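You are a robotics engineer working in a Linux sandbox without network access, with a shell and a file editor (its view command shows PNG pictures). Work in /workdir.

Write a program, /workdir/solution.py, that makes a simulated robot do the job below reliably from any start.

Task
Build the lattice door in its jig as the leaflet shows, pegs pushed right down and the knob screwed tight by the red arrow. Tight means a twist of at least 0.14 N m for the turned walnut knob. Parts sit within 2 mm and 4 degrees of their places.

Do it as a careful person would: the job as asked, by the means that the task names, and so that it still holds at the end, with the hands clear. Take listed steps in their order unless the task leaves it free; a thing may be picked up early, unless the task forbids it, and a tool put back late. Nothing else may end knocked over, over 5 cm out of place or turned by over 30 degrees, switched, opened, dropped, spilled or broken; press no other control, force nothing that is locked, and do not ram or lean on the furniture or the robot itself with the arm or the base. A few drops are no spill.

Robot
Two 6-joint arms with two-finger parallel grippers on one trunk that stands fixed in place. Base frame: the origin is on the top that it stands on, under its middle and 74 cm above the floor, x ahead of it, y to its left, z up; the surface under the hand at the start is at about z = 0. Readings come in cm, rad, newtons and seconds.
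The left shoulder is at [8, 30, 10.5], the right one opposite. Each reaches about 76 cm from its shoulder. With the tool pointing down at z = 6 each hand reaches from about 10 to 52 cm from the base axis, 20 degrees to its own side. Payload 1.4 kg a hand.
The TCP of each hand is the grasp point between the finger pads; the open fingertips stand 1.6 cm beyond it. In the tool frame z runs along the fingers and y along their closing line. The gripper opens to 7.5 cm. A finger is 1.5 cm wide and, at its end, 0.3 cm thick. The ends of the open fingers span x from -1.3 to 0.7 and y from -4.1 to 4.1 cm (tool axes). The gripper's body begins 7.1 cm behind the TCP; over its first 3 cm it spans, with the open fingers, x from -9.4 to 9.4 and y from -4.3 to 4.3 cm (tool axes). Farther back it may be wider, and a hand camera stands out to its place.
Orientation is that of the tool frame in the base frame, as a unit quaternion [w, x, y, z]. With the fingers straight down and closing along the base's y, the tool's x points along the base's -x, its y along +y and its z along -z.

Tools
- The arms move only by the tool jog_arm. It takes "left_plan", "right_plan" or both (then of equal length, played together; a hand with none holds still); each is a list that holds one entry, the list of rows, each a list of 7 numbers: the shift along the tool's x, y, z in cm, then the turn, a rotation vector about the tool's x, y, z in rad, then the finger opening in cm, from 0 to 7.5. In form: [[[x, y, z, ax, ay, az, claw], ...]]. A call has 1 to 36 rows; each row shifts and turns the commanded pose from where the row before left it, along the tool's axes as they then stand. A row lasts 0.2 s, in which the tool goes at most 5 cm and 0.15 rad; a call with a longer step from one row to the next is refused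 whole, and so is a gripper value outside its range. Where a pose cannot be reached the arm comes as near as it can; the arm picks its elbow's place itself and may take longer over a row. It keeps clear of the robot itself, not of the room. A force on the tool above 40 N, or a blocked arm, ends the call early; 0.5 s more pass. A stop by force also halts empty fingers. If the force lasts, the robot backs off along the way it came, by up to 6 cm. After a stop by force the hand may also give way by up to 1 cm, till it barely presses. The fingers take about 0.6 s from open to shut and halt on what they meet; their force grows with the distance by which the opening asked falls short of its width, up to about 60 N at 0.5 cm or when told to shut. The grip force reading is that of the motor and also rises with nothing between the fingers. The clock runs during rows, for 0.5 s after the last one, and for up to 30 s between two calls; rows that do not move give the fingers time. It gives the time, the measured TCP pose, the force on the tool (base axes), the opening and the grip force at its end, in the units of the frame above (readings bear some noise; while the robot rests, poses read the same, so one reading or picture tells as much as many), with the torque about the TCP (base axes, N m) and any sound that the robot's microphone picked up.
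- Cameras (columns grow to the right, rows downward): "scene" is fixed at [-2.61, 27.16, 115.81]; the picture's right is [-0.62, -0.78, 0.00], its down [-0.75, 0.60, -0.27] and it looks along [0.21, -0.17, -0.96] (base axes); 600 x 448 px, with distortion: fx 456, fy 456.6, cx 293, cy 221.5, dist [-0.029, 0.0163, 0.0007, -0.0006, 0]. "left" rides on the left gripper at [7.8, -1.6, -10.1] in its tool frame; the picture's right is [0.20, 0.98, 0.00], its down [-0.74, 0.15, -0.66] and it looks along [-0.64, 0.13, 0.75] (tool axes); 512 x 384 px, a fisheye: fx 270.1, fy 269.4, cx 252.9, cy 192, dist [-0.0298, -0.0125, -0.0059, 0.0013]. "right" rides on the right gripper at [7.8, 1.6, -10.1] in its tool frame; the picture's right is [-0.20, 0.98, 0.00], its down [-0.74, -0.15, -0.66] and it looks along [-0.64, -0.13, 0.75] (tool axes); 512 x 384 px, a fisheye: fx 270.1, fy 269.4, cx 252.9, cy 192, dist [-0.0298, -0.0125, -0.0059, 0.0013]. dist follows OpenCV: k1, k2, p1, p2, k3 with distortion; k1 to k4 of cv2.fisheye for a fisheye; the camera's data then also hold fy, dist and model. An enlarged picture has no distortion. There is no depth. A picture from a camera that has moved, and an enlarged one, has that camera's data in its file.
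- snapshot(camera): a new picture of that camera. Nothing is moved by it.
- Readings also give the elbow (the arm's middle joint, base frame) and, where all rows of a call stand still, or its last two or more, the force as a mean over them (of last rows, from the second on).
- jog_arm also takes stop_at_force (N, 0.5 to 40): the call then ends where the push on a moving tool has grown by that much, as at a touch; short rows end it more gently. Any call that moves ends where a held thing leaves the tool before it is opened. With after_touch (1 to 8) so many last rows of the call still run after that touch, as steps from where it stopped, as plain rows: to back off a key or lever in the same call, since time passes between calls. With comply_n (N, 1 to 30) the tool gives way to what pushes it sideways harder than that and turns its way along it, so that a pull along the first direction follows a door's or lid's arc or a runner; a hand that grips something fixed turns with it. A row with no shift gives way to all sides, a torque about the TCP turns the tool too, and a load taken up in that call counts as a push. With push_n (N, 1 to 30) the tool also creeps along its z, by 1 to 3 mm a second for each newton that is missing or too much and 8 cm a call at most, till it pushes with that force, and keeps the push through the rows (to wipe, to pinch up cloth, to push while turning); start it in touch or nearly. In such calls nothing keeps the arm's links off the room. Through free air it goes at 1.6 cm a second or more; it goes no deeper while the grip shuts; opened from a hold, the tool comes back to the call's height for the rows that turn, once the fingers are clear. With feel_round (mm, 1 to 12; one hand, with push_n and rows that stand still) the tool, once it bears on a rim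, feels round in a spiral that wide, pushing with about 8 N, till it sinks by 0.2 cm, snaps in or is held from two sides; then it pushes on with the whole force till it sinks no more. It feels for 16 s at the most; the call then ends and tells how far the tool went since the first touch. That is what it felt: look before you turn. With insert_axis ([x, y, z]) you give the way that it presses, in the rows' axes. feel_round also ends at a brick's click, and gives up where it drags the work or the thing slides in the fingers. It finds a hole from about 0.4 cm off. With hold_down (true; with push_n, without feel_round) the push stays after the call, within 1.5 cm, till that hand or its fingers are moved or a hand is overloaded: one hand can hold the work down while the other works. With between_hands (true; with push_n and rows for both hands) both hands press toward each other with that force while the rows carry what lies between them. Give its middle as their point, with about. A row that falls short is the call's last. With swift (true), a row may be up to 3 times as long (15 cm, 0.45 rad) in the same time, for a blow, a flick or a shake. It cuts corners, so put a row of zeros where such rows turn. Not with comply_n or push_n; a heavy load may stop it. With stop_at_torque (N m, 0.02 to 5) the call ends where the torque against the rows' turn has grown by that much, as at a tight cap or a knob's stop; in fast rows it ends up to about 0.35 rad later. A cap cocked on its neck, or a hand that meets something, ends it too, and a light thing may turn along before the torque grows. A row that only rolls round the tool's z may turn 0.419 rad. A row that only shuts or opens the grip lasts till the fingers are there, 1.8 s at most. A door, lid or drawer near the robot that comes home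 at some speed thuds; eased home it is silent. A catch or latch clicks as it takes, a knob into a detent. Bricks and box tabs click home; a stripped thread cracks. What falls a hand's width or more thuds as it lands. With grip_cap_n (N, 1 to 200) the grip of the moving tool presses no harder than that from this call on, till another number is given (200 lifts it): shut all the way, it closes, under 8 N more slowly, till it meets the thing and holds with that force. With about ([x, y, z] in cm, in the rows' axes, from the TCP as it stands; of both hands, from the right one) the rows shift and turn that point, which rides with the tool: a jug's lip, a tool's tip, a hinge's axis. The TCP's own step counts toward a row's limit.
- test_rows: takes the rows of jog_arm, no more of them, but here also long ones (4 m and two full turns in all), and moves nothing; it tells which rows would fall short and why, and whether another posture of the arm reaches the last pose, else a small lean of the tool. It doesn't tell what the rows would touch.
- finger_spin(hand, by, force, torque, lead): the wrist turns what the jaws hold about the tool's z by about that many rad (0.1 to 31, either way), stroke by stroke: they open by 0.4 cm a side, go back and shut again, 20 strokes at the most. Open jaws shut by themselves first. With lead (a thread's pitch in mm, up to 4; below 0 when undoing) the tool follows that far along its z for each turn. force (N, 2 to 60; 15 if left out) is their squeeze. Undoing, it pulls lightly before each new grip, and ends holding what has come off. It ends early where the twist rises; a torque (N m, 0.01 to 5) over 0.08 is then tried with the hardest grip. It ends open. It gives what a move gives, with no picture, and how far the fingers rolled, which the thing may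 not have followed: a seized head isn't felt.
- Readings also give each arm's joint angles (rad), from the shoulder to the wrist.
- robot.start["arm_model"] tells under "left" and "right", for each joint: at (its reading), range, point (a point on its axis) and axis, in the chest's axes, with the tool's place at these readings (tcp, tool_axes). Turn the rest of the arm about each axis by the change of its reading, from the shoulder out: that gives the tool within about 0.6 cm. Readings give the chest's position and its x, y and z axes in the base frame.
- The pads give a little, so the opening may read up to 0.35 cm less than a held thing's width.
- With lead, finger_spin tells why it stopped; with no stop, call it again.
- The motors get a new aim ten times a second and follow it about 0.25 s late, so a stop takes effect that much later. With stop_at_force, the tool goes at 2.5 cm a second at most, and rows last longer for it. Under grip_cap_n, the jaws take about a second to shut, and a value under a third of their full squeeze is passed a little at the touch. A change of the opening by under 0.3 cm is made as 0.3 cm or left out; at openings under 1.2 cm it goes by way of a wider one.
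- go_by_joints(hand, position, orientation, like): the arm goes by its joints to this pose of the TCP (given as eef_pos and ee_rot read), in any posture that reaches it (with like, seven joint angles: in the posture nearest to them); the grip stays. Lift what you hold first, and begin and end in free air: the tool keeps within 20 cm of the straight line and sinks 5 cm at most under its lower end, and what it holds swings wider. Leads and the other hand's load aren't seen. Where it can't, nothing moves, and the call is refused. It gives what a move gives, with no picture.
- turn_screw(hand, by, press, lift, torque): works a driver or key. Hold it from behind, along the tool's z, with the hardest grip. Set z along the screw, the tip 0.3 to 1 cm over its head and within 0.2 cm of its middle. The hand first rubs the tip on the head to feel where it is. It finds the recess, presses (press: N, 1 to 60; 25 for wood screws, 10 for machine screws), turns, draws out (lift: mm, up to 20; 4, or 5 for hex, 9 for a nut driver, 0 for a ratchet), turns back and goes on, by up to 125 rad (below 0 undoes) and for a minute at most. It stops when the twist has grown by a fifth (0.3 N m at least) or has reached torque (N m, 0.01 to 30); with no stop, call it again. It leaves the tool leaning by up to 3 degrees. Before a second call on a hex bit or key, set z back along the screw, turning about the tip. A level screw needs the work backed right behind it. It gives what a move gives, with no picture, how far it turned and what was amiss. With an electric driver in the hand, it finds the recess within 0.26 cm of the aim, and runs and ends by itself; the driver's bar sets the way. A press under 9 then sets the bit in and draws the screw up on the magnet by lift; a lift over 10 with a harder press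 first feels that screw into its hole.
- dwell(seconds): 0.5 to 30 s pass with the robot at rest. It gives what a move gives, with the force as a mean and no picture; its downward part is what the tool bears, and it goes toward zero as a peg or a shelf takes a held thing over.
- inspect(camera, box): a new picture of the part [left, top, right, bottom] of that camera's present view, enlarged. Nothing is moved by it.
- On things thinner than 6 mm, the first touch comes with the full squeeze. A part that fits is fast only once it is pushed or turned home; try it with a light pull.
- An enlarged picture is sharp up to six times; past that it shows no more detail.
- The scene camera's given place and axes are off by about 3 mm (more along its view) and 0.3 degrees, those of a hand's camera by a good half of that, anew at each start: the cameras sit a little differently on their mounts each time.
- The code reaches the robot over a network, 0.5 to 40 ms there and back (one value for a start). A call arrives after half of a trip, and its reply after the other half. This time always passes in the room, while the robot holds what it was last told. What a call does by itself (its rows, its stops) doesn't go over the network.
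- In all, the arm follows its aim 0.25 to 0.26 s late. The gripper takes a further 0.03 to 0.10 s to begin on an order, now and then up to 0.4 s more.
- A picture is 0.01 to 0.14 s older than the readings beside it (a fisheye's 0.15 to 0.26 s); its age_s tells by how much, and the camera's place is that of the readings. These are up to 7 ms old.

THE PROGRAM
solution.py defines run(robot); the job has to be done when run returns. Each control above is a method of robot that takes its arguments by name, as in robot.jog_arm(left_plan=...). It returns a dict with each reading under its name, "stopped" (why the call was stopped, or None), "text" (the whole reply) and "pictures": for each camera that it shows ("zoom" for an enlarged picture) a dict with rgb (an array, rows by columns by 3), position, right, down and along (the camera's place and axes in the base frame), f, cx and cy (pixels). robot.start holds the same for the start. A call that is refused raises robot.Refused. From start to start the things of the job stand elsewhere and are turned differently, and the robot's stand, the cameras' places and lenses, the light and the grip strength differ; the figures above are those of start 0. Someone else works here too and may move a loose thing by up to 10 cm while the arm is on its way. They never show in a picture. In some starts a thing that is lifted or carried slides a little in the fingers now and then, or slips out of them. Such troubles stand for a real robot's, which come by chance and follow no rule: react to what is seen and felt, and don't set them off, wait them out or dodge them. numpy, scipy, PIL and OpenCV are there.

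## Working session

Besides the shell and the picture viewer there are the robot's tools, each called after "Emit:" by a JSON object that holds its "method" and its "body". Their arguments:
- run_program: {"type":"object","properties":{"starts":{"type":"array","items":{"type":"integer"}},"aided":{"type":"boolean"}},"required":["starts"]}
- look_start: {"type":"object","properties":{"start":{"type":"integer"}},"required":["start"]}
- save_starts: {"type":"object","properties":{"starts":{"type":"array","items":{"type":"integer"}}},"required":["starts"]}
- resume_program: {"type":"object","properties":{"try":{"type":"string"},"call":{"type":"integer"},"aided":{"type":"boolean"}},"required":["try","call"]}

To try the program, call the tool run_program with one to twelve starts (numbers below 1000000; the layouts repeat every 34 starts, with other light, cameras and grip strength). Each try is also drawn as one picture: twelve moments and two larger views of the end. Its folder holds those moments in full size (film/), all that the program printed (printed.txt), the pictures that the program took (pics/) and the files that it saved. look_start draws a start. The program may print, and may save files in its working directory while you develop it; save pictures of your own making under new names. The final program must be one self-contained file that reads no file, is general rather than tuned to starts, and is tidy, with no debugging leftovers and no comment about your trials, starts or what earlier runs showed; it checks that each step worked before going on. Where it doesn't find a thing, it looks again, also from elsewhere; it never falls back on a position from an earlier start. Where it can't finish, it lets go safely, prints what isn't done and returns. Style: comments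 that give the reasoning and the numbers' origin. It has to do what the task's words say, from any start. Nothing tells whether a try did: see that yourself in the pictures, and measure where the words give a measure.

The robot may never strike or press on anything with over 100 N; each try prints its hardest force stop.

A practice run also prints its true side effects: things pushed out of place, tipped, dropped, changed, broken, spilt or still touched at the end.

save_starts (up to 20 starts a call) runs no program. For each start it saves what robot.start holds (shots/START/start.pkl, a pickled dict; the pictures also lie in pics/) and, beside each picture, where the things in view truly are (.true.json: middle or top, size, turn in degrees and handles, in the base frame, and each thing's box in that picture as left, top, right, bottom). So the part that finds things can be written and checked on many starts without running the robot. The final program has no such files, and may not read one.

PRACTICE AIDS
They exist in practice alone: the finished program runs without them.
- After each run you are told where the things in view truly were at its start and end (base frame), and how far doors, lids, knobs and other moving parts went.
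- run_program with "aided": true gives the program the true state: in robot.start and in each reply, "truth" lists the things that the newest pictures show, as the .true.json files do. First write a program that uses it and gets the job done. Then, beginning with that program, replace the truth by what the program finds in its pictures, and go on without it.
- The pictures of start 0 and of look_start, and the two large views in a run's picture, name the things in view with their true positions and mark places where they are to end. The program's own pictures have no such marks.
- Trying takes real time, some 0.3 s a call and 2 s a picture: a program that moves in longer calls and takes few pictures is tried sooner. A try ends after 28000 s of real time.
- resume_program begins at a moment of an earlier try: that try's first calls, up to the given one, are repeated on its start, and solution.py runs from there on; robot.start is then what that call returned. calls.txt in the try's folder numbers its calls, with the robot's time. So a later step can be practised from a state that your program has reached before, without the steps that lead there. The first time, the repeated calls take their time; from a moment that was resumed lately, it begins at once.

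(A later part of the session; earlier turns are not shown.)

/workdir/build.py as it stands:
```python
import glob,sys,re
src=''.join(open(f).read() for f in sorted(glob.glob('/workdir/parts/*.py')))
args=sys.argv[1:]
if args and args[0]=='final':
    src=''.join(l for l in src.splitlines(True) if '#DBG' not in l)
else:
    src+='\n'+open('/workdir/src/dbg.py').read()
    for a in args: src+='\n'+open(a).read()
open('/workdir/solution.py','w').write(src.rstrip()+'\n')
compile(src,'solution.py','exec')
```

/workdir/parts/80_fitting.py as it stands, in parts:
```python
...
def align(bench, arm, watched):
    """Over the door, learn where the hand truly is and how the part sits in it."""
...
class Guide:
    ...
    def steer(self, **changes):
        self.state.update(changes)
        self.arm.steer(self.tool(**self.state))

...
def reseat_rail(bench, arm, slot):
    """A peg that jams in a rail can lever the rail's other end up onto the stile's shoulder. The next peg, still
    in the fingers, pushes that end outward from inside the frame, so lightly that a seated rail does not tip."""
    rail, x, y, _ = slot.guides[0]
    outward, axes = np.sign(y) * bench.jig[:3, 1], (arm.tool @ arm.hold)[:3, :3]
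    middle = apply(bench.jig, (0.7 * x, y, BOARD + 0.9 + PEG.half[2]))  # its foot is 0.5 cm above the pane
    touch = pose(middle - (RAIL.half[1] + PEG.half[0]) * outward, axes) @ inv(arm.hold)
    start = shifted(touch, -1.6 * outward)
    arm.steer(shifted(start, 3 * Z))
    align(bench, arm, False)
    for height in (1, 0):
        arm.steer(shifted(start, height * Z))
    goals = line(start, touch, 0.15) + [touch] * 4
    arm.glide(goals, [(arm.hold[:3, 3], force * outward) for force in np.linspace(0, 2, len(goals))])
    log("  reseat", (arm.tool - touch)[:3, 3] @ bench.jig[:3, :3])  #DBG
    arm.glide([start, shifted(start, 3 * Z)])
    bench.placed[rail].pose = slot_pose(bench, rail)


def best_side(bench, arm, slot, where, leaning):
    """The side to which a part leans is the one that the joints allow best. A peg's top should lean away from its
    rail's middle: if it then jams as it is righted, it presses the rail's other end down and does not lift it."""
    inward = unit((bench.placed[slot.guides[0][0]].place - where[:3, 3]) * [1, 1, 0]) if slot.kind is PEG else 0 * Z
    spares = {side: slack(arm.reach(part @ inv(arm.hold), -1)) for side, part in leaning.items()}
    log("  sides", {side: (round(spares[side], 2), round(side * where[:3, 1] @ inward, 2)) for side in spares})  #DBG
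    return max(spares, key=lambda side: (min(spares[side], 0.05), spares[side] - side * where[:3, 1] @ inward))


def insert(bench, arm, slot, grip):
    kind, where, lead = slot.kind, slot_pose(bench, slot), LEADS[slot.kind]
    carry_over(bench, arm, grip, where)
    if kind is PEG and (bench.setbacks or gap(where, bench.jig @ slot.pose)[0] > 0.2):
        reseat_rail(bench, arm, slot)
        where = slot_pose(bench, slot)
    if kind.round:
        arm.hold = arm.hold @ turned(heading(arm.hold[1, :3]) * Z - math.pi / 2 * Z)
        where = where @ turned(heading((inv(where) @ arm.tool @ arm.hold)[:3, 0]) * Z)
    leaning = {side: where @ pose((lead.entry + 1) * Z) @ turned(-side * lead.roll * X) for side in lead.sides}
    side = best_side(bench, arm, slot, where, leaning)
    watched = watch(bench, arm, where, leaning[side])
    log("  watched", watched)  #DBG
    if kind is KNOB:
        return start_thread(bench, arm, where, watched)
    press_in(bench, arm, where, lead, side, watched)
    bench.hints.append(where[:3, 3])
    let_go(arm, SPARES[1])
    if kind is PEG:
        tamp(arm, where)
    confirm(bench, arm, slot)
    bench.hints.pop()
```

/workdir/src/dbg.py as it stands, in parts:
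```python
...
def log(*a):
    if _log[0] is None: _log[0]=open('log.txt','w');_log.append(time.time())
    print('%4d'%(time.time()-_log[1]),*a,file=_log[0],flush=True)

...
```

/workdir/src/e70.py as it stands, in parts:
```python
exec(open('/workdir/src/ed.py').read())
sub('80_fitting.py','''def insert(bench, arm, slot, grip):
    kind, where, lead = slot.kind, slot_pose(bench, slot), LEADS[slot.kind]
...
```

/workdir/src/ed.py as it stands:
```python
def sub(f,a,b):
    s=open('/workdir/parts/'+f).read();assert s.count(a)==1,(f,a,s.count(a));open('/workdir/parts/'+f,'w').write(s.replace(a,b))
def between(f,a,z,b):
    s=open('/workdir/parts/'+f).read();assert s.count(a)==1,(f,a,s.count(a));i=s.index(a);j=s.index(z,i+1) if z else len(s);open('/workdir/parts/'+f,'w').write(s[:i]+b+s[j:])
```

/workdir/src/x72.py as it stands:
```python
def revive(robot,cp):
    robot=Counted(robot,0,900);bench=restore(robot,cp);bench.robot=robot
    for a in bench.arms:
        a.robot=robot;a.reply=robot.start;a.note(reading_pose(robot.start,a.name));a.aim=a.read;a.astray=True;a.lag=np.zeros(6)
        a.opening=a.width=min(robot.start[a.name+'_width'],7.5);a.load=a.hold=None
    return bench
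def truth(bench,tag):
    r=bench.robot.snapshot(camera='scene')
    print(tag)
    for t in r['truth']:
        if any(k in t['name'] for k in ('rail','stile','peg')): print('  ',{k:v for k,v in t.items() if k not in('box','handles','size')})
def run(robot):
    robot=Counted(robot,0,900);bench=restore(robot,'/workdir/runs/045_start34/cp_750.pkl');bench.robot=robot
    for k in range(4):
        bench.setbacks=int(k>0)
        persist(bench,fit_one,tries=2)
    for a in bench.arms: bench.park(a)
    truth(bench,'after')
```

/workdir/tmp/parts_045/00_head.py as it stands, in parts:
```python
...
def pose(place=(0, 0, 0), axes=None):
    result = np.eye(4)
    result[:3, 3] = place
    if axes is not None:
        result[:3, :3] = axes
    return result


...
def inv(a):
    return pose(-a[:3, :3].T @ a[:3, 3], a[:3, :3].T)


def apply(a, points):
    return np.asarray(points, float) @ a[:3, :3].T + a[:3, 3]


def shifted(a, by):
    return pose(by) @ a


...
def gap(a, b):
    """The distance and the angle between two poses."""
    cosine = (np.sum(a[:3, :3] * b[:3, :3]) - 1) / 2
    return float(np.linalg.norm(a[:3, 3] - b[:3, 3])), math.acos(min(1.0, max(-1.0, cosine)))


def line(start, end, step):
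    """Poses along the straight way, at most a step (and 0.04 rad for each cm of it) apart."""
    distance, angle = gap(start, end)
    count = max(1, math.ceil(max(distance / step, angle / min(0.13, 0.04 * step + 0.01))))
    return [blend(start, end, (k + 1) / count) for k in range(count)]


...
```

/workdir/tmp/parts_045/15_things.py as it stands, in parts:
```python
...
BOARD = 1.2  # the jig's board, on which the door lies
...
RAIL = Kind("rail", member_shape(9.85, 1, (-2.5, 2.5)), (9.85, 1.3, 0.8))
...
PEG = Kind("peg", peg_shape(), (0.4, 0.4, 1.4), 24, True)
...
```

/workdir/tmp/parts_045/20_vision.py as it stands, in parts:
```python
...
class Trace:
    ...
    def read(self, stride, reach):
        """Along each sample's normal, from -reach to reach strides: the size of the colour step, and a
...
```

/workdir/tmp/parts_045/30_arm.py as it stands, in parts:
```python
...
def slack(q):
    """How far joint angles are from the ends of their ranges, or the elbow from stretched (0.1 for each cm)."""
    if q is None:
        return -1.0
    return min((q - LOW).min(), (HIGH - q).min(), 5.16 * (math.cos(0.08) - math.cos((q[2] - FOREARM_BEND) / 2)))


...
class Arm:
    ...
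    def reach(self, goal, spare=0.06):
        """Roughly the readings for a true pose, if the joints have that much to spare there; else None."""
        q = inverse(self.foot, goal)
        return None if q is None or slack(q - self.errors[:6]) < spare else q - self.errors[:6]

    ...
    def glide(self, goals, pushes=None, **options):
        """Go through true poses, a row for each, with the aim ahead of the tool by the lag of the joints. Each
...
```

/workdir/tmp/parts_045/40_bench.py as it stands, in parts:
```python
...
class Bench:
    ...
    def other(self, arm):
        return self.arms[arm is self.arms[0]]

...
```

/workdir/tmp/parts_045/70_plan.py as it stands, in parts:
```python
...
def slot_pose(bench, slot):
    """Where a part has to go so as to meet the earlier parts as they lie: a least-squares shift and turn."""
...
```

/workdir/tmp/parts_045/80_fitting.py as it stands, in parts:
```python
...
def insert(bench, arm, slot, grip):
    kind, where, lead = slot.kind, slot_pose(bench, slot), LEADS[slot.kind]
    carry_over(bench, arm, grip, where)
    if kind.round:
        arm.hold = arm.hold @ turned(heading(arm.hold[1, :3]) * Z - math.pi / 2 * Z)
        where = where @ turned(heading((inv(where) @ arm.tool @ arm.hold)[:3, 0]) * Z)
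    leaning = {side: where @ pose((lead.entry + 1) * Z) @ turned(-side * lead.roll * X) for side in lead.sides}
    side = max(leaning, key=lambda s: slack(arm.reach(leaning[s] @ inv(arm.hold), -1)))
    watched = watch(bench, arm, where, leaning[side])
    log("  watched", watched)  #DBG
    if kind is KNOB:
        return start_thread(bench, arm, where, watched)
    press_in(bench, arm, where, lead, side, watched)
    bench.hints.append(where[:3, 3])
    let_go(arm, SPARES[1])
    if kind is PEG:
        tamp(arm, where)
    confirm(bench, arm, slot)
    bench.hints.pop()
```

```bash
cd /workdir && cat > src/e71.py <<'E'
exec(open('/workdir/src/ed.py').read())
between('80_fitting.py','def best_side(','def insert(','')
sub('80_fitting.py','''    side = best_side(bench, arm, slot, where, leaning)
''','''    side = max(leaning, key=lambda s: slack(arm.reach(leaning[s] @ inv(arm.hold), -1)))
''')
sub('80_fitting.py','''    """A peg that jams in a rail can lever the rail's other end up onto the stile's shoulder. The next peg, still
    in the fingers, pushes that end outward from inside the frame, so lightly that a seated rail does not tip."""''','''    """A peg that is rocked in can tip its rail and swing the other end onto the stile's shoulder. The peg for that
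    end, still in the fingers, pushes it back outward from inside the frame, too lightly to tip a seated rail."""''')
E
python3 src/e71.py; cat src/ed.py; sed -n '/^def reseat_rail/,$p' parts/80_fitting.py
show(){ awk -v a=$2 -v b=$3 '$1>=a && $1<=b' runs/045_start$1/log.txt | grep -vE "^ *[0-9]+ +(hold|align|side)" | cut -c1-170; }
echo ==== 47; show 47 625 760 | head -90
```

```text
def sub(f,a,b):
    s=open('/workdir/parts/'+f).read();assert s.count(a)==1,(f,a,s.count(a));open('/workdir/parts/'+f,'w').write(s.replace(a,b))
def between(f,a,z,b):
    s=open('/workdir/parts/'+f).read();assert s.count(a)==1,(f,a,s.count(a));i=s.index(a);j=s.index(z,i+1) if z else len(s);open('/workdir/parts/'+f,'w').write(s[:i]+b+s[j:])
def reseat_rail(bench, arm, slot):
    """A peg that is rocked in can tip its rail and swing the other end onto the stile's shoulder. The peg for that
    end, still in the fingers, pushes it back outward from inside the frame, too lightly to tip a seated rail."""
    rail, x, y, _ = slot.guides[0]
    outward, axes = np.sign(y) * bench.jig[:3, 1], (arm.tool @ arm.hold)[:3, :3]
    middle = apply(bench.jig, (0.7 * x, y, BOARD + 0.9 + PEG.half[2]))  # its foot is 0.5 cm above the pane
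    touch = pose(middle - (RAIL.half[1] + PEG.half[0]) * outward, axes) @ inv(arm.hold)
    start = shifted(touch, -1.6 * outward)
    arm.steer(shifted(start, 3 * Z))
    align(bench, arm, False)
    for height in (1, 0):
        arm.steer(shifted(start, height * Z))
    goals = line(start, touch, 0.15) + [touch] * 4
    arm.glide(goals, [(arm.hold[:3, 3], force * outward) for force in np.linspace(0, 2, len(goals))])
    log("  reseat", (arm.tool - touch)[:3, 3] @ bench.jig[:3, :3])  #DBG
    arm.glide([start, shifted(start, 3 * Z)])
    bench.placed[rail].pose = slot_pose(bench, rail)


def insert(bench, arm, slot, grip):
    kind, where, lead = slot.kind, slot_pose(bench, slot), LEADS[slot.kind]
    carry_over(bench, arm, grip, where)
    if kind is PEG and (bench.setbacks or gap(where, bench.jig @ slot.pose)[0] > 0.2):
        reseat_rail(bench, arm, slot)
        where = slot_pose(bench, slot)
    if kind.round:
        arm.hold = arm.hold @ turned(heading(arm.hold[1, :3]) * Z - math.pi / 2 * Z)
        where = where @ turned(heading((inv(where) @ arm.tool @ arm.hold)[:3, 0]) * Z)
    leaning = {side: where @ pose((lead.entry + 1) * Z) @ turned(-side * lead.roll * X) for side in lead.sides}
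    side = max(leaning, key=lambda s: slack(arm.reach(leaning[s] @ inv(arm.hold), -1)))
    watched = watch(bench, arm, where, leaning[side])
    log("  watched", watched)  #DBG
    if kind is KNOB:
        return start_thread(bench, arm, where, watched)
    press_in(bench, arm, where, lead, side, watched)
    bench.hints.append(where[:3, 3])
    let_go(arm, SPARES[1])
    if kind is PEG:
        tamp(arm, where)
    confirm(bench, arm, slot)
    bench.hints.pop()


==== 47
 626   set down [-0.022  0.069  0.393  0.1    0.032  0.07 ]
 630 CARRY peg left cost 0.0 +z [8.967 0.045 1.4  ] None  spare 2.0  
 633   sight 0.26 58 [ 0.176 -0.641 -0.065  0.     0.313 17.623] arm [0.002 0.036 0.029] ends True
 634   sight 0.52 59 [ 0.043 -0.051  0.125  0.072  0.198 -0.594] arm [-0.063  0.095 -0.225] ends True
 634   grasp miss [ 0.014 -0.015 -0.04   0.105  0.059  0.304] sag [ 0.072 -0.062 -0.196] 0.0
 635   width 0.65 0.8 56.2
 639   watched True
 639   attempt 0 [ 1 -1  1] [0. 0. 0. 0. 0. 0.]
 646    above [ 0.9 -3.9 20.9] far [-3.9 20.9] roll 17.4
 647          [ 1.5 -3.6 18.7] far [-3.6 18.7] roll 17.8
 648          [ 1.5 -3.6 18.5] far [-3.6 18.5] roll 17.8
 648          [ 1.8 -3.3 18.3] far [-3.3 18.3] roll 17.9
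 649          [ 2.1 -3.4 17.9] far [-3.4 17.9] roll 17.7
 650          [ 2.7 -1.6 17.7] far [-1.6 17.7] roll 17.8
 651          [ 2.9  0.1 19.2] far [ 0.1 19.2] roll 1.1
 652          [ 2.8 -0.6 19.2] far [-0.6 19.2] roll 0.9
 654          [-3.6 -0.  18.6] far [-0.  18.6] roll 0.5
 655          [-1.7 -1.9 31.5] far [-1.9 31.5] roll 0.9
 655   attempt 1 [-1 -1  1] [-0.015 -0.049 -0.148 -0.011 -0.093 -0.079]
 661    above [-0.4 -2.4 20.4] far [-2.4 20.4] roll 17.6
 662          [-1.9 -3.  19. ] far [-3. 19.] roll 17.7
 662          [-2.2 -2.8 18.6] far [-2.8 18.6] roll 17.5
 663          [-2.4 -2.8 18.5] far [-2.8 18.5] roll 17.3
 664          [-2.7 -2.4 18.2] far [-2.4 18.2] roll 17.3
 664          [-3.3 -1.1 18. ] far [-1.1 18. ] roll 17.3
 666          [-3.8 -0.2 19.6] far [-0.2 19.6] roll 0.7
 666          [-3.7 -1.4 19.2] far [-1.4 19.2] roll 0.6
 669          [ 1.3  0.  18.4] far [ 0.  18.4] roll -0.2
 670          [-0.4 -1.6 33.1] far [-1.6 33.1] roll 0.3
 670   attempt 2 [ 1 -1  1] [ 0.039 -0.105 -0.006 -0.332 -0.003 -0.149]
 675    above [-0.4 -3.5 20.1] far [-3.5 20.1] roll 17.4
 676          [ 0.2 -3.6 19.3] far [-3.6 19.3] roll 17.5
 677          [ 0.4 -3.3 19.1] far [-3.3 19.1] roll 17.6
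 677          [ 0.9 -2.7 18.9] far [-2.7 18.9] roll 17.6
 678          [ 0.9 -2.5 18.7] far [-2.5 18.7] roll 17.4
 679          [ 1.4 -1.  18.1] far [-1.  18.1] roll 17.6
 680          [ 1.5  0.3 19.3] far [ 0.3 19.3] roll 1.1
 681          [ 2.1 -0.4 19.3] far [-0.4 19.3] roll 0.7
 683          [-2.1 -0.6 18.5] far [-0.6 18.5] roll 0.5
 684          [-0.2 -2.3 33.1] far [-2.3 33.1] roll 0.8
 684   attempt 3 [-1 -1  1] [ 0.004 -0.142 -0.011 -0.129 -0.331 -0.026]
 690    above [-1.2 -2.5 20.3] far [-2.5 20.3] roll 17.4
 691          [-0.8 -3.  19.1] far [-3.  19.1] roll 17.7
 691          [-1.  -2.8 18.8] far [-2.8 18.8] roll 17.6
 692          [-1.  -2.7 18.7] far [-2.7 18.7] roll 17.6
 692          [-1.3 -2.5 18.6] far [-2.5 18.6] roll 17.5
 693          [-2.5 -0.5 18.5] far [-0.5 18.5] roll 17.6
 694          [-1.7 -0.3 19.7] far [-0.3 19.7] roll 0.8
 695          [-1.7 -0.7 19.7] far [-0.7 19.7] roll 0.7
 698          [ 3.9  0.7 19.3] far [ 0.7 19.3] roll 0.0
 699          [ 1.3 -1.6 30.5] far [-1.6 30.5] roll 0.5
 699 TROUBLE the peg does not go in
 705   set down [ 0.052  0.042  0.097  0.022 -0.272  0.088]
 710   bearings left 1 [-0.027  0.034  0.068]
 714 id [37.584 41.315  0.6  ] 2 [('peg', '+z', 331, (168, 172, 0.2, 0.1)), ('peg', '+z', 325, (166, 167, 0.2, 0.0)), ('peg', '+z', 194, (186, 36, 0.4, 0.2)), ('peg', '+z
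 714 [0, 0, 0, 2, 3, 4, 2, 1] kno+z(17,-26,1.2) bra+z(30,-32,0.6) peg+z(51,-24,1.4) bra+z(40,-27,0.6) sho+z(33,-9,1.5) sho+z(33,-6,1.5) bra+z(43,-3,1.5) bra+z(52,-7,0.6) 
 714 CARRY peg left cost 0.2 +z [37.58  41.241  1.4  ] None  spare 2.0  
 716   sight 0.50 58 [-0.017  0.059 -0.025  0.113 -0.189  0.688] arm [0.003 0.003 0.012] ends True
 716   sight 0.49 58 [-0.004 -0.007 -0.012  0.058 -0.054  0.817] arm [-0.002  0.003  0.006] ends True
 718   grasp miss [ 0.014 -0.008  0.143  0.012  0.154  0.161] sag [ 0.019 -0.04  -0.112] 0.0
 718   width 0.65 0.8 55.9
 723   watched True
 723   attempt 0 [ 1 -1  1] [0. 0. 0. 0. 0. 0.]
 729    above [ 0.7 -4.  21.2] far [-4.  21.2] roll 17.5
 730          [ 1.  -4.2 20.3] far [-4.2 20.3] roll 17.9
 731          [ 1.6 -3.6 20.2] far [-3.6 20.2] roll 17.9
 731          [ 2.  -2.9 19.4] far [-2.9 19.4] roll 17.8
 732          [ 2.  -2.7 19.1] far [-2.7 19.1] roll 17.7
 733          [ 3.4  0.  18.4] far [ 0.  18.4] roll 17.6
 734          [ 2.3  0.6 20.1] far [ 0.6 20.1] roll 0.8
 735          [ 2.5 -0.5 20. ] far [-0.5 20. ] roll 0.8
 737          [-1.3  1.  19. ] far [ 1. 19.] roll 0.3
 738          [-2.3  0.5 29.3] far [ 0.5 29.3] roll 0.1
 738   attempt 1 [-1 -1  1] [-0.157 -0.045 -0.098 -0.236 -0.044 -0.177]
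 744    above [-0.8 -3.3 20. ] far [-3.3 20. ] roll 17.2
 745          [-0.6 -3.5 19.4] far [-3.5 19.4] roll 17.7
 745          [-0.5 -3.3 19. ] far [-3.3 19. ] roll 17.9
 746          [-0.6 -2.9 19. ] far [-2.9 19. ] roll 17.9
 747          [-1.1 -3.  18.9] far [-3.  18.9] roll 17.7
 747          [-1.7 -0.8 18.4] far [-0.8 18.4] roll 17.9
 749          [-1.2  0.7 19.8] far [ 0.7 19.8] roll 0.9
 749          [-1.1 -0.2 19.5] far [-0.2 19.5] roll 0.8
 752          [ 3.2  0.6 18.5] far [ 0.6 18.5] roll 0.3
 753          [ 2.3 -0.5 30.9] far [-0.5 30.9] roll 0.6
 753   attempt 2 [ 1 -1  1] [-0.109 -0.008 -0.045 -0.455 -0.25  -0.231]
 758    above [ 0.7 -2.6 20.1] far [-2.6 20.1] roll 17.4
 759          [ 0.2 -2.9 19. ] far [-2.9 19. ] roll 17.4
 759          [ 0.6 -2.6 18.8] far [-2.6 18.8] roll 17.4
 760          [ 0.6 -2.4 18.2] far [-2.4 18.2] roll 17.3
 760          [ 0.5 -2.1 17.7] far [-2.1 17.7] roll 17.3
```

```bash
cd /workdir && show(){ awk -v a=$2 -v b=$3 '$1>=a && $1<=b' runs/045_start$1/log.txt | grep -vE "^ *[0-9]+ +(hold|align|side|sight|grasp|width)" | cut -c1-170; }
show 47 470 625; echo ...; show 47 760 900; echo; echo ALL refits with big dev; grep -H "refit rail" runs/04[25]_*/log.txt | awk '{s=$0; gsub(/[\[\]]/," ",s); n=split(s,a," "); y=a[n-3]; t=a[n-2]; d=(y<0?-y:y)+1.5*(t<0?-t:t); if (d>1.9) print $0}' | cut -c1-150
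```

```text
 473    above [-3.3 -1.5 11.5] far [-1.1 23. ] roll 0.2
 474          [-3.8 -1.2 -0.1] far [-1.9 12.3] roll -0.2
 475          [ 1.6 -1.9 -0.4] far [-2.2 10.5] roll 0.1
 476          [ 2.5 -1.   0.4] far [-1.7  0.6] roll -0.2
 477          [1.6 1.4 1.1] far [0.9 0.1] roll 0.0
 477          [ 1.2 -0.9  0.6] far [-1.2 -0. ] roll -0.5
 480    seen  [0.3 0.4 0.5] far [ 0.  -0.7] roll -1.3
 481          [ 0.4 -0.7  1. ] far [-0.9  1.1] roll -0.8
 490   refit plain stile 0.63 474 [ 0.63  -0.796  0.052] [0.047 0.019]
 490   review 0.61 541 1 [[0.6, -1.2, -0.1], [0.6, -0.3, -0.0]]
 490   refit rail 0.60 273 [ 0.578 -0.394  0.238] [0.044 0.029]
 490 CARRY rail left cost 1.3 +z [42.007 66.409  0.8  ] None  spare 2.0  
 503   watched True
 503   attempt 0 [1 1 1] [0. 0. 0. 0. 0. 0.]
 512    above [-3.7 -1.4 11.5] far [-2.  22.8] roll -0.4
 512          [-2.7 -0.7  0.4] far [-1.  12.4] roll 0.3
 513          [ 0.6 -0.5  0.4] far [-0.7 11.6] roll 0.3
 514          [ 0.9 -0.7 -0. ] far [-1.4  0.2] roll 0.4
 515          [ 0.8  1.8 -0. ] far [2.5 0.4] roll 0.4
 516          [ 0.7  0.4 -0.4] far [0.8 0. ] roll 0.1
 519    seen  [0.7 0.1 0.6] far [0.8 0.5] roll 2.0
 520          [ 0.  -0.5 -0. ] far [-0.2  1. ] roll 0.2
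 530   refit rail 0.57 370 [ 0.6   -0.476  0.142] [0.049 0.017]
 530   review 0.61 397 1 [[-0.6, -0.0, -0.2], [-0.6, -0.3, -0.1]]
 530   refit rail 0.65 207 [ 0.619 -0.423  0.134] [0.047 0.03 ]
 530 CHECKPOINT 778 peg
 530 CARRY peg right cost 0.9 +z [ 33.945 -24.242   1.4  ] None  spare 2.0  
 537   watched False
 537   attempt 0 [1 1 1] [0. 0. 0. 0. 0. 0.]
 542    above [ 0.6 -1.6 17.6] far [-1.6 17.6] roll -17.1
 542          [ 0.8 -2.  12.9] far [-2.  12.9] roll -16.9
 543          [ 0.3 -0.1 12.6] far [-0.1 12.6] roll -17.0
 544          [ 1.2  2.2 12.9] far [ 2.2 12.9] roll 0.2
 545          [1.1 0.1 9.6] far [0.1 9.6] roll -0.0
 547          [-0.  -0.1  9.1] far [-0.1  9.1] roll -0.1
 550          [ 1.6 -0.4  2.1] far [-0.4  2.1] roll 0.0
 551    seen  [0.6 0.4 0.9] far [0.4 0.9] roll 0.4
 552          [ 0.5 -0.4  0.5] far [-0.4  0.5] roll -0.3
 555   tamp [-0.953 -1.209  1.13 ]
 561   refit rail 0.40 405 [-0.446  1.486  1.861] [0.066 0.037]
 561   refit rail 0.60 485 [ 0.767 -0.486  0.043] [0.043 0.029]
 561   review 0.59 43 1 [[-1.1, -0.8, 0.8], [-1.1, -0.8, 0.6]]
 561   refit peg 0.69 24 [-0.481 -1.712  0.   ] [0.087 0.117]
 564 CARRY peg right cost 1.5 +z [ 37.699 -18.938   2.3  ] [ 8.99  -0.025  1.4  ]  spare 2.0  
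 573   set down [ 0.041  0.133  0.407  0.347 -0.063  0.035]
 580 CARRY peg left cost 0.0 +z [9.031 0.108 1.4  ] None  spare 2.0  
 582   SYNC left False [ 0.2   -0.721 -0.089  0.173  0.346  0.235]
 583   OFFSET [1. 0. 0.] True
 589   watched True
 589   attempt 0 [1 1 1] [0. 0. 0. 0. 0. 0.]
 595    above [ 0.1 -2.4 18.9] far [-2.4 18.9] roll -17.1
 595          [ 0.6 -2.3 15.4] far [-2.3 15.4] roll -17.2
 596          [ 0.2  1.7 13.3] far [ 1.7 13.3] roll -16.6
 597          [-0.2  2.  11.3] far [ 2.  11.3] roll -0.2
 598          [ 0.1 -0.8  5.3] far [-0.8  5.3] roll -0.4
 601          [1.6 0.3 0.6] far [0.3 0.6] roll -0.1
 603    seen  [-0.7 -0.2  1.4] far [-0.2  1.4] roll -0.3
 607          [-0.3  0.1  1.4] far [0.1 1.4] roll -0.2
 609   tamp [0.524 0.171 0.999]
 617   refit studded stile 0.58 502 [-0.337 -0.357 -0.396] [0.066 0.027]
 617   refit rail 0.50 475 [-0.554 -0.248  0.135] [0.076 0.025]
 617   refit rail 0.56 596 [-0.631 -0.345 -0.408] [0.049 0.023]
 617   refit peg 0.58 25 [-0.463 -0.309  0.   ] [0.104 0.184]
 617   review 0.63 53 1 [[1.8, 0.3, 0.5], [1.8, 0.3, 0.4]]
 617   refit peg 0.69 19 [ 0.638  0.951 -0.   ] [0.129 0.152]
 618 CARRY peg right cost 1.5 +z [ 44.094 -20.769   2.3  ] [ 8.99  -0.025  1.4  ]  spare 2.0  
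...
 760          [ 0.6 -2.4 18.2] far [-2.4 18.2] roll 17.3
 760          [ 0.5 -2.1 17.7] far [-2.1 17.7] roll 17.3
 761          [ 1.8 -0.2 17.6] far [-0.2 17.6] roll 17.5
 763          [ 1.2  1.1 19. ] far [ 1.1 19. ] roll 0.5
 764          [ 0.7  0.  18.8] far [ 0.  18.8] roll 0.4
 766          [-0.4  1.1 16.7] far [ 1.1 16.7] roll -0.2
 767          [ 0.2 -0.7 31.1] far [-0.7 31.1] roll 0.1
 767   attempt 3 [-1 -1  1] [-0.014 -0.022 -0.131 -0.069 -0.101 -0.191]
 772    above [-0.6 -3.5 20. ] far [-3.5 20. ] roll 17.3
 773          [-0.8 -3.  18.1] far [-3.  18.1] roll 17.7
 774          [-1.2 -2.8 17.9] far [-2.8 17.9] roll 17.6
 774          [-1.7 -2.1 17.6] far [-2.1 17.6] roll 17.6
 775          [-1.7 -1.7 17.2] far [-1.7 17.2] roll 17.4
 776          [-1.   0.5 15.3] far [ 0.5 15.3] roll 17.2
 777          [-0.5  2.1 16.2] far [ 2.1 16.2] roll 0.8
 778          [-0.8  0.7 16.2] far [ 0.7 16.2] roll 0.7
 781          [0.1 0.6 8.4] far [0.6 8.4] roll -0.4
 783          [0.2 1.5 0.4] far [1.5 0.4] roll -0.5
 786    seen  [ 2.8 -0.5  1.5] far [-0.5  1.5] roll -0.9
 787          [ 2.4 -0.5  1.3] far [-0.5  1.3] roll 0.3
 790   tamp [-0.671 -0.726  0.953]
 796   refit studded stile 0.51 434 [-0.647 -0.595 -0.008] [0.043 0.024]
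 796   refit plain stile 0.67 459 [ 0.625  0.041 -0.28 ] [0.044 0.02 ]
 796   refit rail 0.63 170 [-0.967  0.276 -0.102] [0.067 0.039]
 796   refit rail 0.61 269 [-0.023 -0.828 -0.055] [0.072 0.019]
 796   refit peg 0.72 16 [-0.252  0.778 -0.   ] [0.142 0.086]
 796   review 0.62 51 1 [[0.3, -0.5, -0.1], [0.3, -0.5, -0.2]]
 796   refit peg 0.71 21 [-0.544  0.201  0.   ] [0.107 0.163]
 796 CARRY peg right cost 1.5 +z [ 50.845 -24.413   1.4  ] [ 8.99  -0.025  1.4  ]  spare 2.0  
 805   set down [ 0.051  0.058  0.416  0.143  0.134 -0.007]
 810 CARRY peg left cost 0.0 +z [9.04  0.033 1.4  ] None  spare 2.0  
 813   OFFSET [1. 0. 0.] True
 821   watched True
 821   attempt 0 [ 1 -1  1] [0. 0. 0. 0. 0. 0.]
 826    above [-1.1 -4.  18.7] far [-4.  18.7] roll 17.2
 826          [ 0.8 -3.1 15. ] far [-3.1 15. ] roll 17.1
 827          [ 0.6  2.  12.6] far [ 2.  12.6] roll 16.5
 829          [-0.2  3.3  9.6] far [3.3 9.6] roll 0.2
 830          [ 0.5 -0.1  7.1] far [-0.1  7.1] roll -0.0
 832          [-1.   0.6  7. ] far [0.6 7. ] roll -0.2
 834          [0.6 0.8 0.7] far [0.8 0.7] roll -0.1
 836    seen  [1.  0.5 0.2] far [0.5 0.2] roll -0.8
 838          [ 0.6 -0.1 -0.4] far [-0.1 -0.4] roll -0.3
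 840   tamp [ 1.853 -0.362 -0.839]
 847   refit studded stile 0.57 400 [-0.805 -0.203 -0.193] [0.044 0.022]
 847   refit rail 0.57 125 [-0.219  0.079 -0.37 ] [0.08  0.082]
 847   refit rail 0.50 391 [-0.58  -0.092 -0.543] [0.049 0.02 ]
 847   refit peg 0.00 0 [-0.62   0.252  0.   ] False
 848   refit peg 0.62 20 [-0.45  -0.438  0.   ] [0.102 0.154]
 848   review 0.57 51 1 [[0.5, -1.3, -1.1], [0.5, -1.3, -1.0]]
 848   refit peg 0.66 20 [ 0.688 -0.551  0.   ] [0.115 0.098]
 848 CHECKPOINT 1324 long bar
 897 CARRY long bar left cost 0.1 +z [15.678  8.644  0.6  ] None  spare 2.0  

ALL refits with big dev
runs/042_start43/log.txt: 764   refit rail 0.57 392 [ 0.249 -1.28  -0.417] [0.068 0.031]
runs/042_start49/log.txt: 586   refit rail 0.40 304 [0.335 1.315 1.489] [0.077 0.029]
runs/045_start34/log.txt: 608   refit rail 0.40 474 [0.042 1.614 1.11 ] [0.066 0.027]
runs/045_start34/log.txt: 929   refit rail 0.23 446 [0.322 1.217 1.539] [0.078 0.052]
runs/045_start34/log.txt: 934   refit rail 0.20 425 [0.585 1.809 1.625] [0.082 0.057]
runs/045_start45/log.txt: 581   refit rail 0.28 419 [-0.828 -0.744  0.839] [0.092 0.045]
runs/045_start47/log.txt: 561   refit rail 0.40 405 [-0.446  1.486  1.861] [0.066 0.037]
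runs/045_start52/log.txt: 593   refit rail 0.45 186 [-0.818  1.123  0.528] [0.05  0.047]
```

```bash
cd /workdir && show(){ awk -v a=$2 -v b=$3 '$1>=a && $1<=b' runs/$1/log.txt | grep -E "CARRY|refit rail|attempt|TROUBLE|tamp|CHECK|above|far" | cut -c1-110; }
echo == 45; show 045_start45 520 760 | head -90; echo == 49;  show 042_start49 540 800 | grep -vE "^ *[0-9]+ +\[" | head -50; echo == 52;  show 045_start52 540 800 | grep -vE "^ *[0-9]+ +\[" | head -40
```

```text
== 45
 525   attempt 0 [1 1 1] [0. 0. 0. 0. 0. 0.]
 533    above [-4.  -1.2 12. ] far [-1.2 25. ] roll -0.1
 534          [-5.7 -0.2  0.2] far [-0.9 14.4] roll 0.1
 535          [ 1.3 -0.6  0.2] far [-1.5 11.1] roll 0.2
 536          [ 1.7 -0.5 -0.2] far [-1.1  0.2] roll 0.3
 537          [1.2 2.4 0.2] far [1.8 0.2] roll 0.7
 537          [ 0.   1.1 -0.3] far [0.5 0.4] roll 0.2
 541    seen  [0.6 1.1 1. ] far [-0.1 -0.2] roll -0.1
 542          [0.6 0.1 1.1] far [-0.1  0.2] roll -0.1
 549   refit rail 0.53 370 [ 0.613 -0.423  0.072] [0.049 0.017]
 549   refit rail 0.59 198 [ 0.26  -0.391 -0.008] [0.05  0.032]
 549 CHECKPOINT 893 peg
 550 CARRY peg right cost 0.9 +z [ 27.401 -26.307   1.4  ] None  spare 2.0  
 559   attempt 0 [1 1 1] [0. 0. 0. 0. 0. 0.]
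 563    above [ 0.9 -3.8 22.3] far [-3.8 22.3] roll -17.5
 564          [-0.5 -1.9 15. ] far [-1.9 15. ] roll -17.2
 565          [-0.2  0.4 12.8] far [ 0.4 12.8] roll -17.0
 566          [ 0.1  3.  13.2] far [ 3.  13.2] roll 0.3
 567          [1.1 0.1 9.4] far [0.1 9.4] roll -0.1
 569          [ 1.7 -0.3  2.2] far [-0.3  2.2] roll -0.1
 570    seen  [1.1 0.7 0.4] far [0.7 0.4] roll 0.3
 572          [ 0.  -0.1 -0. ] far [-0.1 -0. ] roll -0.0
 575   tamp [-1.293  0.41   0.281]
 581   refit rail 0.28 419 [-0.828 -0.744  0.839] [0.092 0.045]
 581   refit rail 0.60 480 [ 0.303 -0.404 -0.079] [0.04  0.031]
 583 CARRY peg right cost 1.5 +z [ 35.289 -32.044   1.4  ] [14.908 11.635  1.4  ]  spare 2.0  
 602 CARRY peg left cost 0.0 +z [14.899 11.668  1.4  ] None  spare 2.0  
 611   attempt 0 [1 1 1] [0. 0. 0. 0. 0. 0.]
 617    above [ 0.5 -3.7 20.1] far [-3.7 20.1] roll -17.0
 617          [-0.6 -2.4 14.5] far [-2.4 14.5] roll -17.2
 618          [ 0.3  1.5 12.9] far [ 1.5 12.9] roll -17.2
 620          [ 0.3  1.8 10.8] far [ 1.8 10.8] roll -0.3
 620          [ 0.6 -0.2  7.4] far [-0.2  7.4] roll -0.3
 623          [0.5 0.3 1. ] far [0.3 1. ] roll -0.2
 625    seen  [ 0.  -0.   0.7] far [-0.   0.7] roll -0.0
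 626          [-0.   0.5 -0.3] far [ 0.5 -0.3] roll -0.3
 628   tamp [-0.192 -0.033  0.483]
 635   refit rail 0.38 154 [ 0.032 -1.288  0.194] [0.094 0.079]
 636 CARRY peg right cost 1.5 +z [ 38.395 -21.285   2.32 ] [14.908 11.635  1.4  ]  spare 2.0  
 647 CARRY peg left cost 0.0 +z [14.942 11.702  1.4  ] None  spare 2.0  
 657   attempt 0 [1 1 1] [0. 0. 0. 0. 0. 0.]
 663    above [-1.4 -3.2 20.5] far [-3.2 20.5] roll -17.4
 664          [-1.6 -3.4 19.4] far [-3.4 19.4] roll -17.6
 664          [-1.2 -2.7 18.7] far [-2.7 18.7] roll -17.5
 665          [-1.5 -2.7 18.4] far [-2.7 18.4] roll -17.6
 665          [-1.2 -2.4 18.3] far [-2.4 18.3] roll -17.6
 666          [-0.5 -0.1 17.4] far [-0.1 17.4] roll -17.4
 668          [ 0.5  1.3 17.5] far [ 1.3 17.5] roll -0.6
 669          [-0.3 -0.3 17.3] far [-0.3 17.3] roll -0.5
 671          [1.9 0.4 6.1] far [0.4 6.1] roll 0.6
 674          [-0.4 -0.1  1.3] far [-0.1  1.3] roll -0.0
 677    seen  [-1. -0.  1.] far [-0.  1.] roll -0.2
 678          [-0.6 -0.6  0.9] far [-0.6  0.9] roll -0.0
 680   tamp [0.789 0.204 0.157]
 687 CARRY peg right cost 1.5 +z [ 43.024 -14.427   2.3  ] [14.908 11.635  1.4  ]  spare 2.0  
 697 CARRY peg left cost 0.0 +z [14.932 11.701  1.4  ] None  spare 2.0  
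 706   attempt 0 [ 1 -1  1] [0. 0. 0. 0. 0. 0.]
 711    above [-0.2 -2.7 19.2] far [-2.7 19.2] roll 17.4
 712          [ 1.4 -2.8 14.6] far [-2.8 14.6] roll 17.3
 713          [ 0.4  1.6 12.3] far [ 1.6 12.3] roll 16.7
 715          [-0.1  3.4  9.4] far [3.4 9.4] roll -0.1
 715          [1.  1.2 1.2] far [1.2 1.2] roll 0.2
 718    seen  [0.4 0.2 2.3] far [0.2 2.3] roll -0.1
 719          [0.6 0.7 0.7] far [0.7 0.7] roll -0.0
 721   tamp [-0.024 -0.833  0.228]
 728   refit rail 0.55 403 [-0.363 -0.184 -0.263] [0.049 0.017]
 728 CHECKPOINT 1242 long bar
 755 CARRY long bar left cost 0.1 +z [12.339 -2.897  0.6  ] None  spare 2.0  
== 49
 540    seen  [-0.8 -0.4  4.1] far [-1.8  6.2] roll -0.5
 547    seen  [ 0.8 -0.4  1.1] far [ 0.5 -0. ] roll 0.3
 556   refit rail 0.60 366 [ 0.557 -0.106 -0.18 ] [0.049 0.016]
 556   refit rail 0.60 203 [-0.04  -0.925 -0.253] [0.051 0.033]
 556 CHECKPOINT 995 peg
 559 CARRY peg right cost 0.9 +z [ 39.903 -20.298   2.32 ] None  spare 2.0  
 566   attempt 0 [1 1 1] [0. 0. 0. 0. 0. 0.]
 570    above [-0.7 -3.4 20.4] far [-3.4 20.4] roll -17.7
 577    seen  [0.1 1.4 2.4] far [1.4 2.4] roll 1.0
 581   tamp [-0.903  0.277  2.359]
 586   refit rail 0.40 304 [0.335 1.315 1.489] [0.077 0.029]
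 586   refit rail 0.73 288 [-0.252 -0.637 -0.032] [0.038 0.023]
 589 CARRY peg right cost 1.5 +z [ 43.145 -20.358   2.32 ] [15.672  0.126  1.4  ]  spare 2.0  
 602 CARRY peg left cost 0.0 +z [15.71   0.232  1.4  ] None  spare 2.0  
 611   attempt 0 [1 1 1] [0. 0. 0. 0. 0. 0.]
 616    above [-0.6 -3.3 19.5] far [-3.3 19.5] roll -17.1
 622    seen  [-0.2 -1.3  4.1] far [-1.3  4.1] roll -0.4
 625   tamp [ 0.636 -0.442 -0.098]
 633   refit rail 0.60 408 [ 0.253 -0.117  0.374] [0.046 0.031]
 634 CARRY peg right cost 1.5 +z [ 40.911 -23.877   1.4  ] [15.672  0.126  1.4  ]  spare 2.0  
 648 CARRY peg left cost 0.0 +z [15.695  0.333  1.4  ] None  spare 2.0  
 658   attempt 0 [ 1 -1  1] [0. 0. 0. 0. 0. 0.]
 664    above [ 0.9 -2.1 19. ] far [-2.1 19. ] roll 17.3
 689    seen  [2.1 1.5 1.6] far [1.5 1.6] roll -0.6
 694   tamp [-0.057 -0.356 -1.036]
 701   refit rail 0.54 430 [-0.859  0.369  0.061] [0.04  0.021]
 701   refit rail 0.55 398 [ 0.277 -0.512  0.171] [0.046 0.032]
 707 CARRY peg right cost 2.0 +z [ 14.659 -27.513   1.4  ] [15.672  0.126  1.4  ]  spare 2.0  
 719 CARRY peg left cost 0.0 +z [15.654  0.223  1.4  ] None  spare 2.0  
 729   attempt 0 [ 1 -1  1] [0. 0. 0. 0. 0. 0.]
 734    above [ 0.2 -2.1 19.8] far [-2.1 19.8] roll 17.2
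 741    seen  [-0.   0.5  1.3] far [0.5 1.3] roll 0.0
 745   tamp [-0.081 -1.06  -0.535]
 752   refit rail 0.56 418 [-0.82  -0.325 -0.347] [0.041 0.021]
 752   refit rail 0.63 400 [ 0.93   0.087 -0.2  ] [0.047 0.029]
 752 CHECKPOINT 1377 long bar
 756 CARRY long bar left cost 0.1 +z [34.181  0.571  1.5  ] None  spare 2.0  
 770   attempt 0 [1 1 1] [0. 0. 0. 0. 0. 0.]
 778    above [-1.9 -1.9 14.6] far [-2.3 20.1] roll -20.3
 791    seen  [-1.2  0.3  2.7] far [0.4 2.8] roll 0.0
 797    seen  [ 0.7 -0.6  0.1] far [0.6 0.1] roll -0.5
== 52
 550 CARRY rail left cost 0.6 +z [21.321 58.768  0.8  ] None  spare 2.0  
 563   attempt 0 [1 1 1] [0. 0. 0. 0. 0. 0.]
 570    above [-1.6 -1.7 10.9] far [-2.6 22.4] roll -0.2
 578    seen  [ 0.9 -2.3  5.2] far [-0.2  5. ] roll -2.0
 583    seen  [-0.4  0.8  0.5] far [0.8 0.4] roll 0.4
 593   refit rail 0.33 371 [ 1.213 -0.808  0.122] [0.062 0.027]
 593   refit rail 0.45 186 [-0.818  1.123  0.528] [0.05  0.047]
 593 CHECKPOINT 879 peg
 593 CARRY peg right cost 0.8 +z [ 31.343 -22.064   2.32 ] None  spare 2.0  
 602   attempt 0 [ 1 -1  1] [0. 0. 0. 0. 0. 0.]
 607    above [ 0.1 -3.4 19.2] far [-3.4 19.2] roll 17.5
 613    seen  [-2.2  0.8  2.6] far [0.8 2.6] roll 0.1
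 616   tamp [-0.112 -1.471  1.162]
 622   refit rail 0.50 480 [ 0.174 -0.386  0.348] [0.052 0.026]
 622   refit rail 0.74 431 [-0.768  0.044  0.061] [0.06  0.024]
 624 CARRY peg right cost 1.5 +z [ 37.97  -22.143   2.32 ] [14.297  1.881  1.4  ]  spare 2.0  
 637 CARRY peg left cost 0.0 +z [14.312  2.029  1.4  ] None  spare 2.0  
 646   attempt 0 [1 1 1] [0. 0. 0. 0. 0. 0.]
 653    above [-0.2 -3.  18.7] far [-3.  18.7] roll -17.3
 661    seen  [0.  0.3 0.1] far [0.3 0.1] roll 0.4
 664   tamp [0.434 0.5   0.167]
 672 CARRY peg right cost 1.5 +z [ 44.056 -29.716   1.4  ] [14.297  1.881  1.4  ]  spare 2.0  
 684 CARRY peg left cost 0.0 +z [14.307  2.047  1.4  ] None  spare 2.0  
 692   attempt 0 [1 1 1] [0. 0. 0. 0. 0. 0.]
 699    above [ 0.8 -4.3 21.5] far [-4.3 21.5] roll -17.7
 706    seen  [0.  0.1 0.4] far [0.1 0.4] roll 0.4
 709   tamp [ 1.071  0.409 -0.006]
 717 CARRY peg right cost 1.5 +z [ 40.183 -31.48    1.4  ] [14.297  1.881  1.4  ]  spare 2.0  
 729 CARRY peg left cost 0.0 +z [14.252  2.029  1.4  ] None  spare 2.0  
 738   attempt 0 [ 1 -1  1] [0. 0. 0. 0. 0. 0.]
 743    above [ 1.2 -2.2 19.4] far [-2.2 19.4] roll 17.0
 749    seen  [-0.4 -0.2 -0.5] far [-0.2 -0.5] roll -0.0
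 753   tamp [-0.061 -0.272 -0.452]
 760   refit rail 0.71 136 [ 0.579 -0.428 -0.081] [0.06  0.068]
 760   refit rail 0.59 391 [-0.113  0.208 -0.047] [0.048 0.017]
 760 CHECKPOINT 1219 long bar
 762 CARRY long bar left cost 0.1 +z [32.801  2.152  1.5  ] None  spare 2.0  
 775   attempt 0 [1 1 1] [0. 0. 0. 0. 0. 0.]
 784    above [-0.7 -1.9 15.7] far [-3.8 20.8] roll -20.0
 795    seen  [0.  0.5 0.1] far [1.  0.1] roll -0.2
```

```bash
cd /workdir && cat > src/e72.py <<'E'
exec(open('/workdir/src/ed.py').read())
between('80_fitting.py','def reseat_rail(','def insert(','''def reseat_rail(bench, arm, slot):
    """A peg that is rocked in can tip its rail and swing the other end onto the stile's shoulder, which hardly shows
    from above. So the peg for that end, still in the fingers, first pushes it outward, lightly enough to leave a
    seated rail as it is. After a setback it pushes inward before that, in case the end lies on the jig's stop."""
    rail, x, y, _ = slot.guides[0]
    if not bench.setbacks and not any(other.kind is PEG and other.guides[0][0] is rail for other in bench.placed):
        return
    middle = apply(bench.jig, (0.7 * x, y, BOARD + 0.9 + PEG.half[2]))  # with its foot clear of the pane and the stop
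    outward, axes = np.sign(y) * bench.jig[:3, 1], (arm.tool @ arm.hold)[:3, :3]
    for way in [-outward] * bool(bench.setbacks) + [outward]:
        touch = pose(middle - (RAIL.half[1] + PEG.half[0]) * way, axes) @ inv(arm.hold)
        start = shifted(touch, -1.6 * way)
        if all(arm.reach(goal, 0.02) is not None for goal in (shifted(start, 3 * Z), start, touch)):
            arm.steer(shifted(start, 3 * Z))
            align(bench, arm, False)
            for height in (1, 0):
                arm.steer(shifted(start, height * Z))
            goals = line(start, touch, 0.15) + [touch] * 4
            arm.glide(goals, [(arm.hold[:3, 3], force * way) for force in np.linspace(0, 1.6, len(goals))])
            log("  reseat", way.round(1), (arm.tool - touch)[:3, 3] @ bench.jig[:3, :3])  #DBG
            arm.glide([start, shifted(start, 3 * Z)])
            bench.placed[rail].pose = slot_pose(bench, rail)
        else: log("  NO RESEAT")  #DBG


''')
sub('80_fitting.py','''    if kind is PEG and (bench.setbacks or gap(where, bench.jig @ slot.pose)[0] > 0.2):
''','''    if kind is PEG:
''')
E
python3 src/e72.py; grep -n "def plan" -B3 -A60 parts/70_plan.py; grep -n "def ways_to_fit\|def fitting\|def can_fit" -A25 parts/70_plan.py
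```

```text
203-    return by_way_of_mat(bench, thing, kind.rest_of(thing.pose), takes, anyhow, effort) if effort > 1 else None
204-
205-
206:def plan(bench, takes, slot, effort):
207-    """The best next carry that brings a part on its way to a slot, and that part; or nothing. takes has the ways
208-    to take each of the parts that will do."""
209-    things = list(takes)
210-    fits = ways_to_fit(bench, slot, things[0] if len(things) == 1 else None)
211-    extra = {(carry.arm, id(carry.grip)): carry.cost - carry.grip.cost for carry in fits}
212-    options = [(carry._replace(cost=carry.cost + extra[carry.arm, id(carry.grip)]), thing)
213-               for thing in things for carry in takes[thing] if (carry.arm, id(carry.grip)) in extra]
214-    bother = {thing: takes[thing][0].cost + 3 * slot.kind.turns_left(thing.pose) for thing in things if takes[thing]}
215-    for thing in sorted(bother, key=bother.get):
216-        if fits and all(carry.target is None and carry.cost > fits[0].cost + 1.5 for carry, _ in options):
217-            carry = detour(bench, thing, takes[thing], fits, effort)
218-            options += [(carry, thing)] if carry else []
219-    return min(options, key=lambda option: option[0].cost, default=())
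220-
221-
98:def ways_to_fit(bench, slot, without):
99-    """All the grips with which either arm can put a part in its slot, the best first, once a loose part is gone.
100-    They come from above, and to be spun, the knob has to stand right on the tool's axis."""
101-    found, where = [], slot_pose(bench, slot)
102-    grips = [grip for grip in slot.kind.grips if grip.tool[2, 2] < (-0.999 if slot.kind is KNOB else -0.8)]
103-    for arm in bench.arms:
104-        room = bench.room(arm, without, parked=True)
105-        across = 0.06 * max(0, 3 - arm.side * where[1, 3])  # on the other hand's side, that hand cannot look on
106-        for grip in grips:
107-            tool = stance(arm, room, slot.kind, where, grip, SPARES[1])
108-            if tool is not None:
109-                low = tool[2, 2] > -0.9  # fingers that lean far reach over the parts beside the slot
110-                found.append(Carry(grip.cost + across + low + crowding(room, tool, grip.width, 0.45), arm, grip))
111-    return sorted(found, key=lambda carry: carry.cost)
112-
113-
114-def free_places(bench, thing, rest, arms, margin):
115-    """Poses in this rest on the bare mat, with a margin free all round; those handiest for the arms first."""
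116-    kind, room = thing.kind, bench.room(arms[0], thing, parked=True)
117-    room.halves[0] = 0  # the mat itself is no obstacle, but any place where a hand has failed is
118-    room.spheres = np.vstack([room.spheres] + [(*place, 1) for place, _ in bench.misses])
119-    spots = bench_map(bench, min(margin + 0.5, 3)).points * [1, 1, 0]
120-    away = np.max([np.abs(np.linalg.norm(spots - arm.foot * [1, 1, 0], axis=1) - 33) for arm in arms], axis=0)
121-    for spot in spots[np.argsort(away + 0.02 * np.linalg.norm(spots - thing.place, axis=1))[:np.sum(away < 20)]]:
122-        for yaw in np.arange(1 if kind.round and abs(rest[2, 2]) > 0.9 else 16) * math.pi / 8:
123-            where = pose(spot, rot(yaw * Z)) @ rest
```

```bash
cd /workdir && sed -i 's/bench.setbacks=int(k>0)/bench.setbacks=int(k==3)/' src/x72.py && python3 build.py src/x72.py
```

```text
(no output)
```

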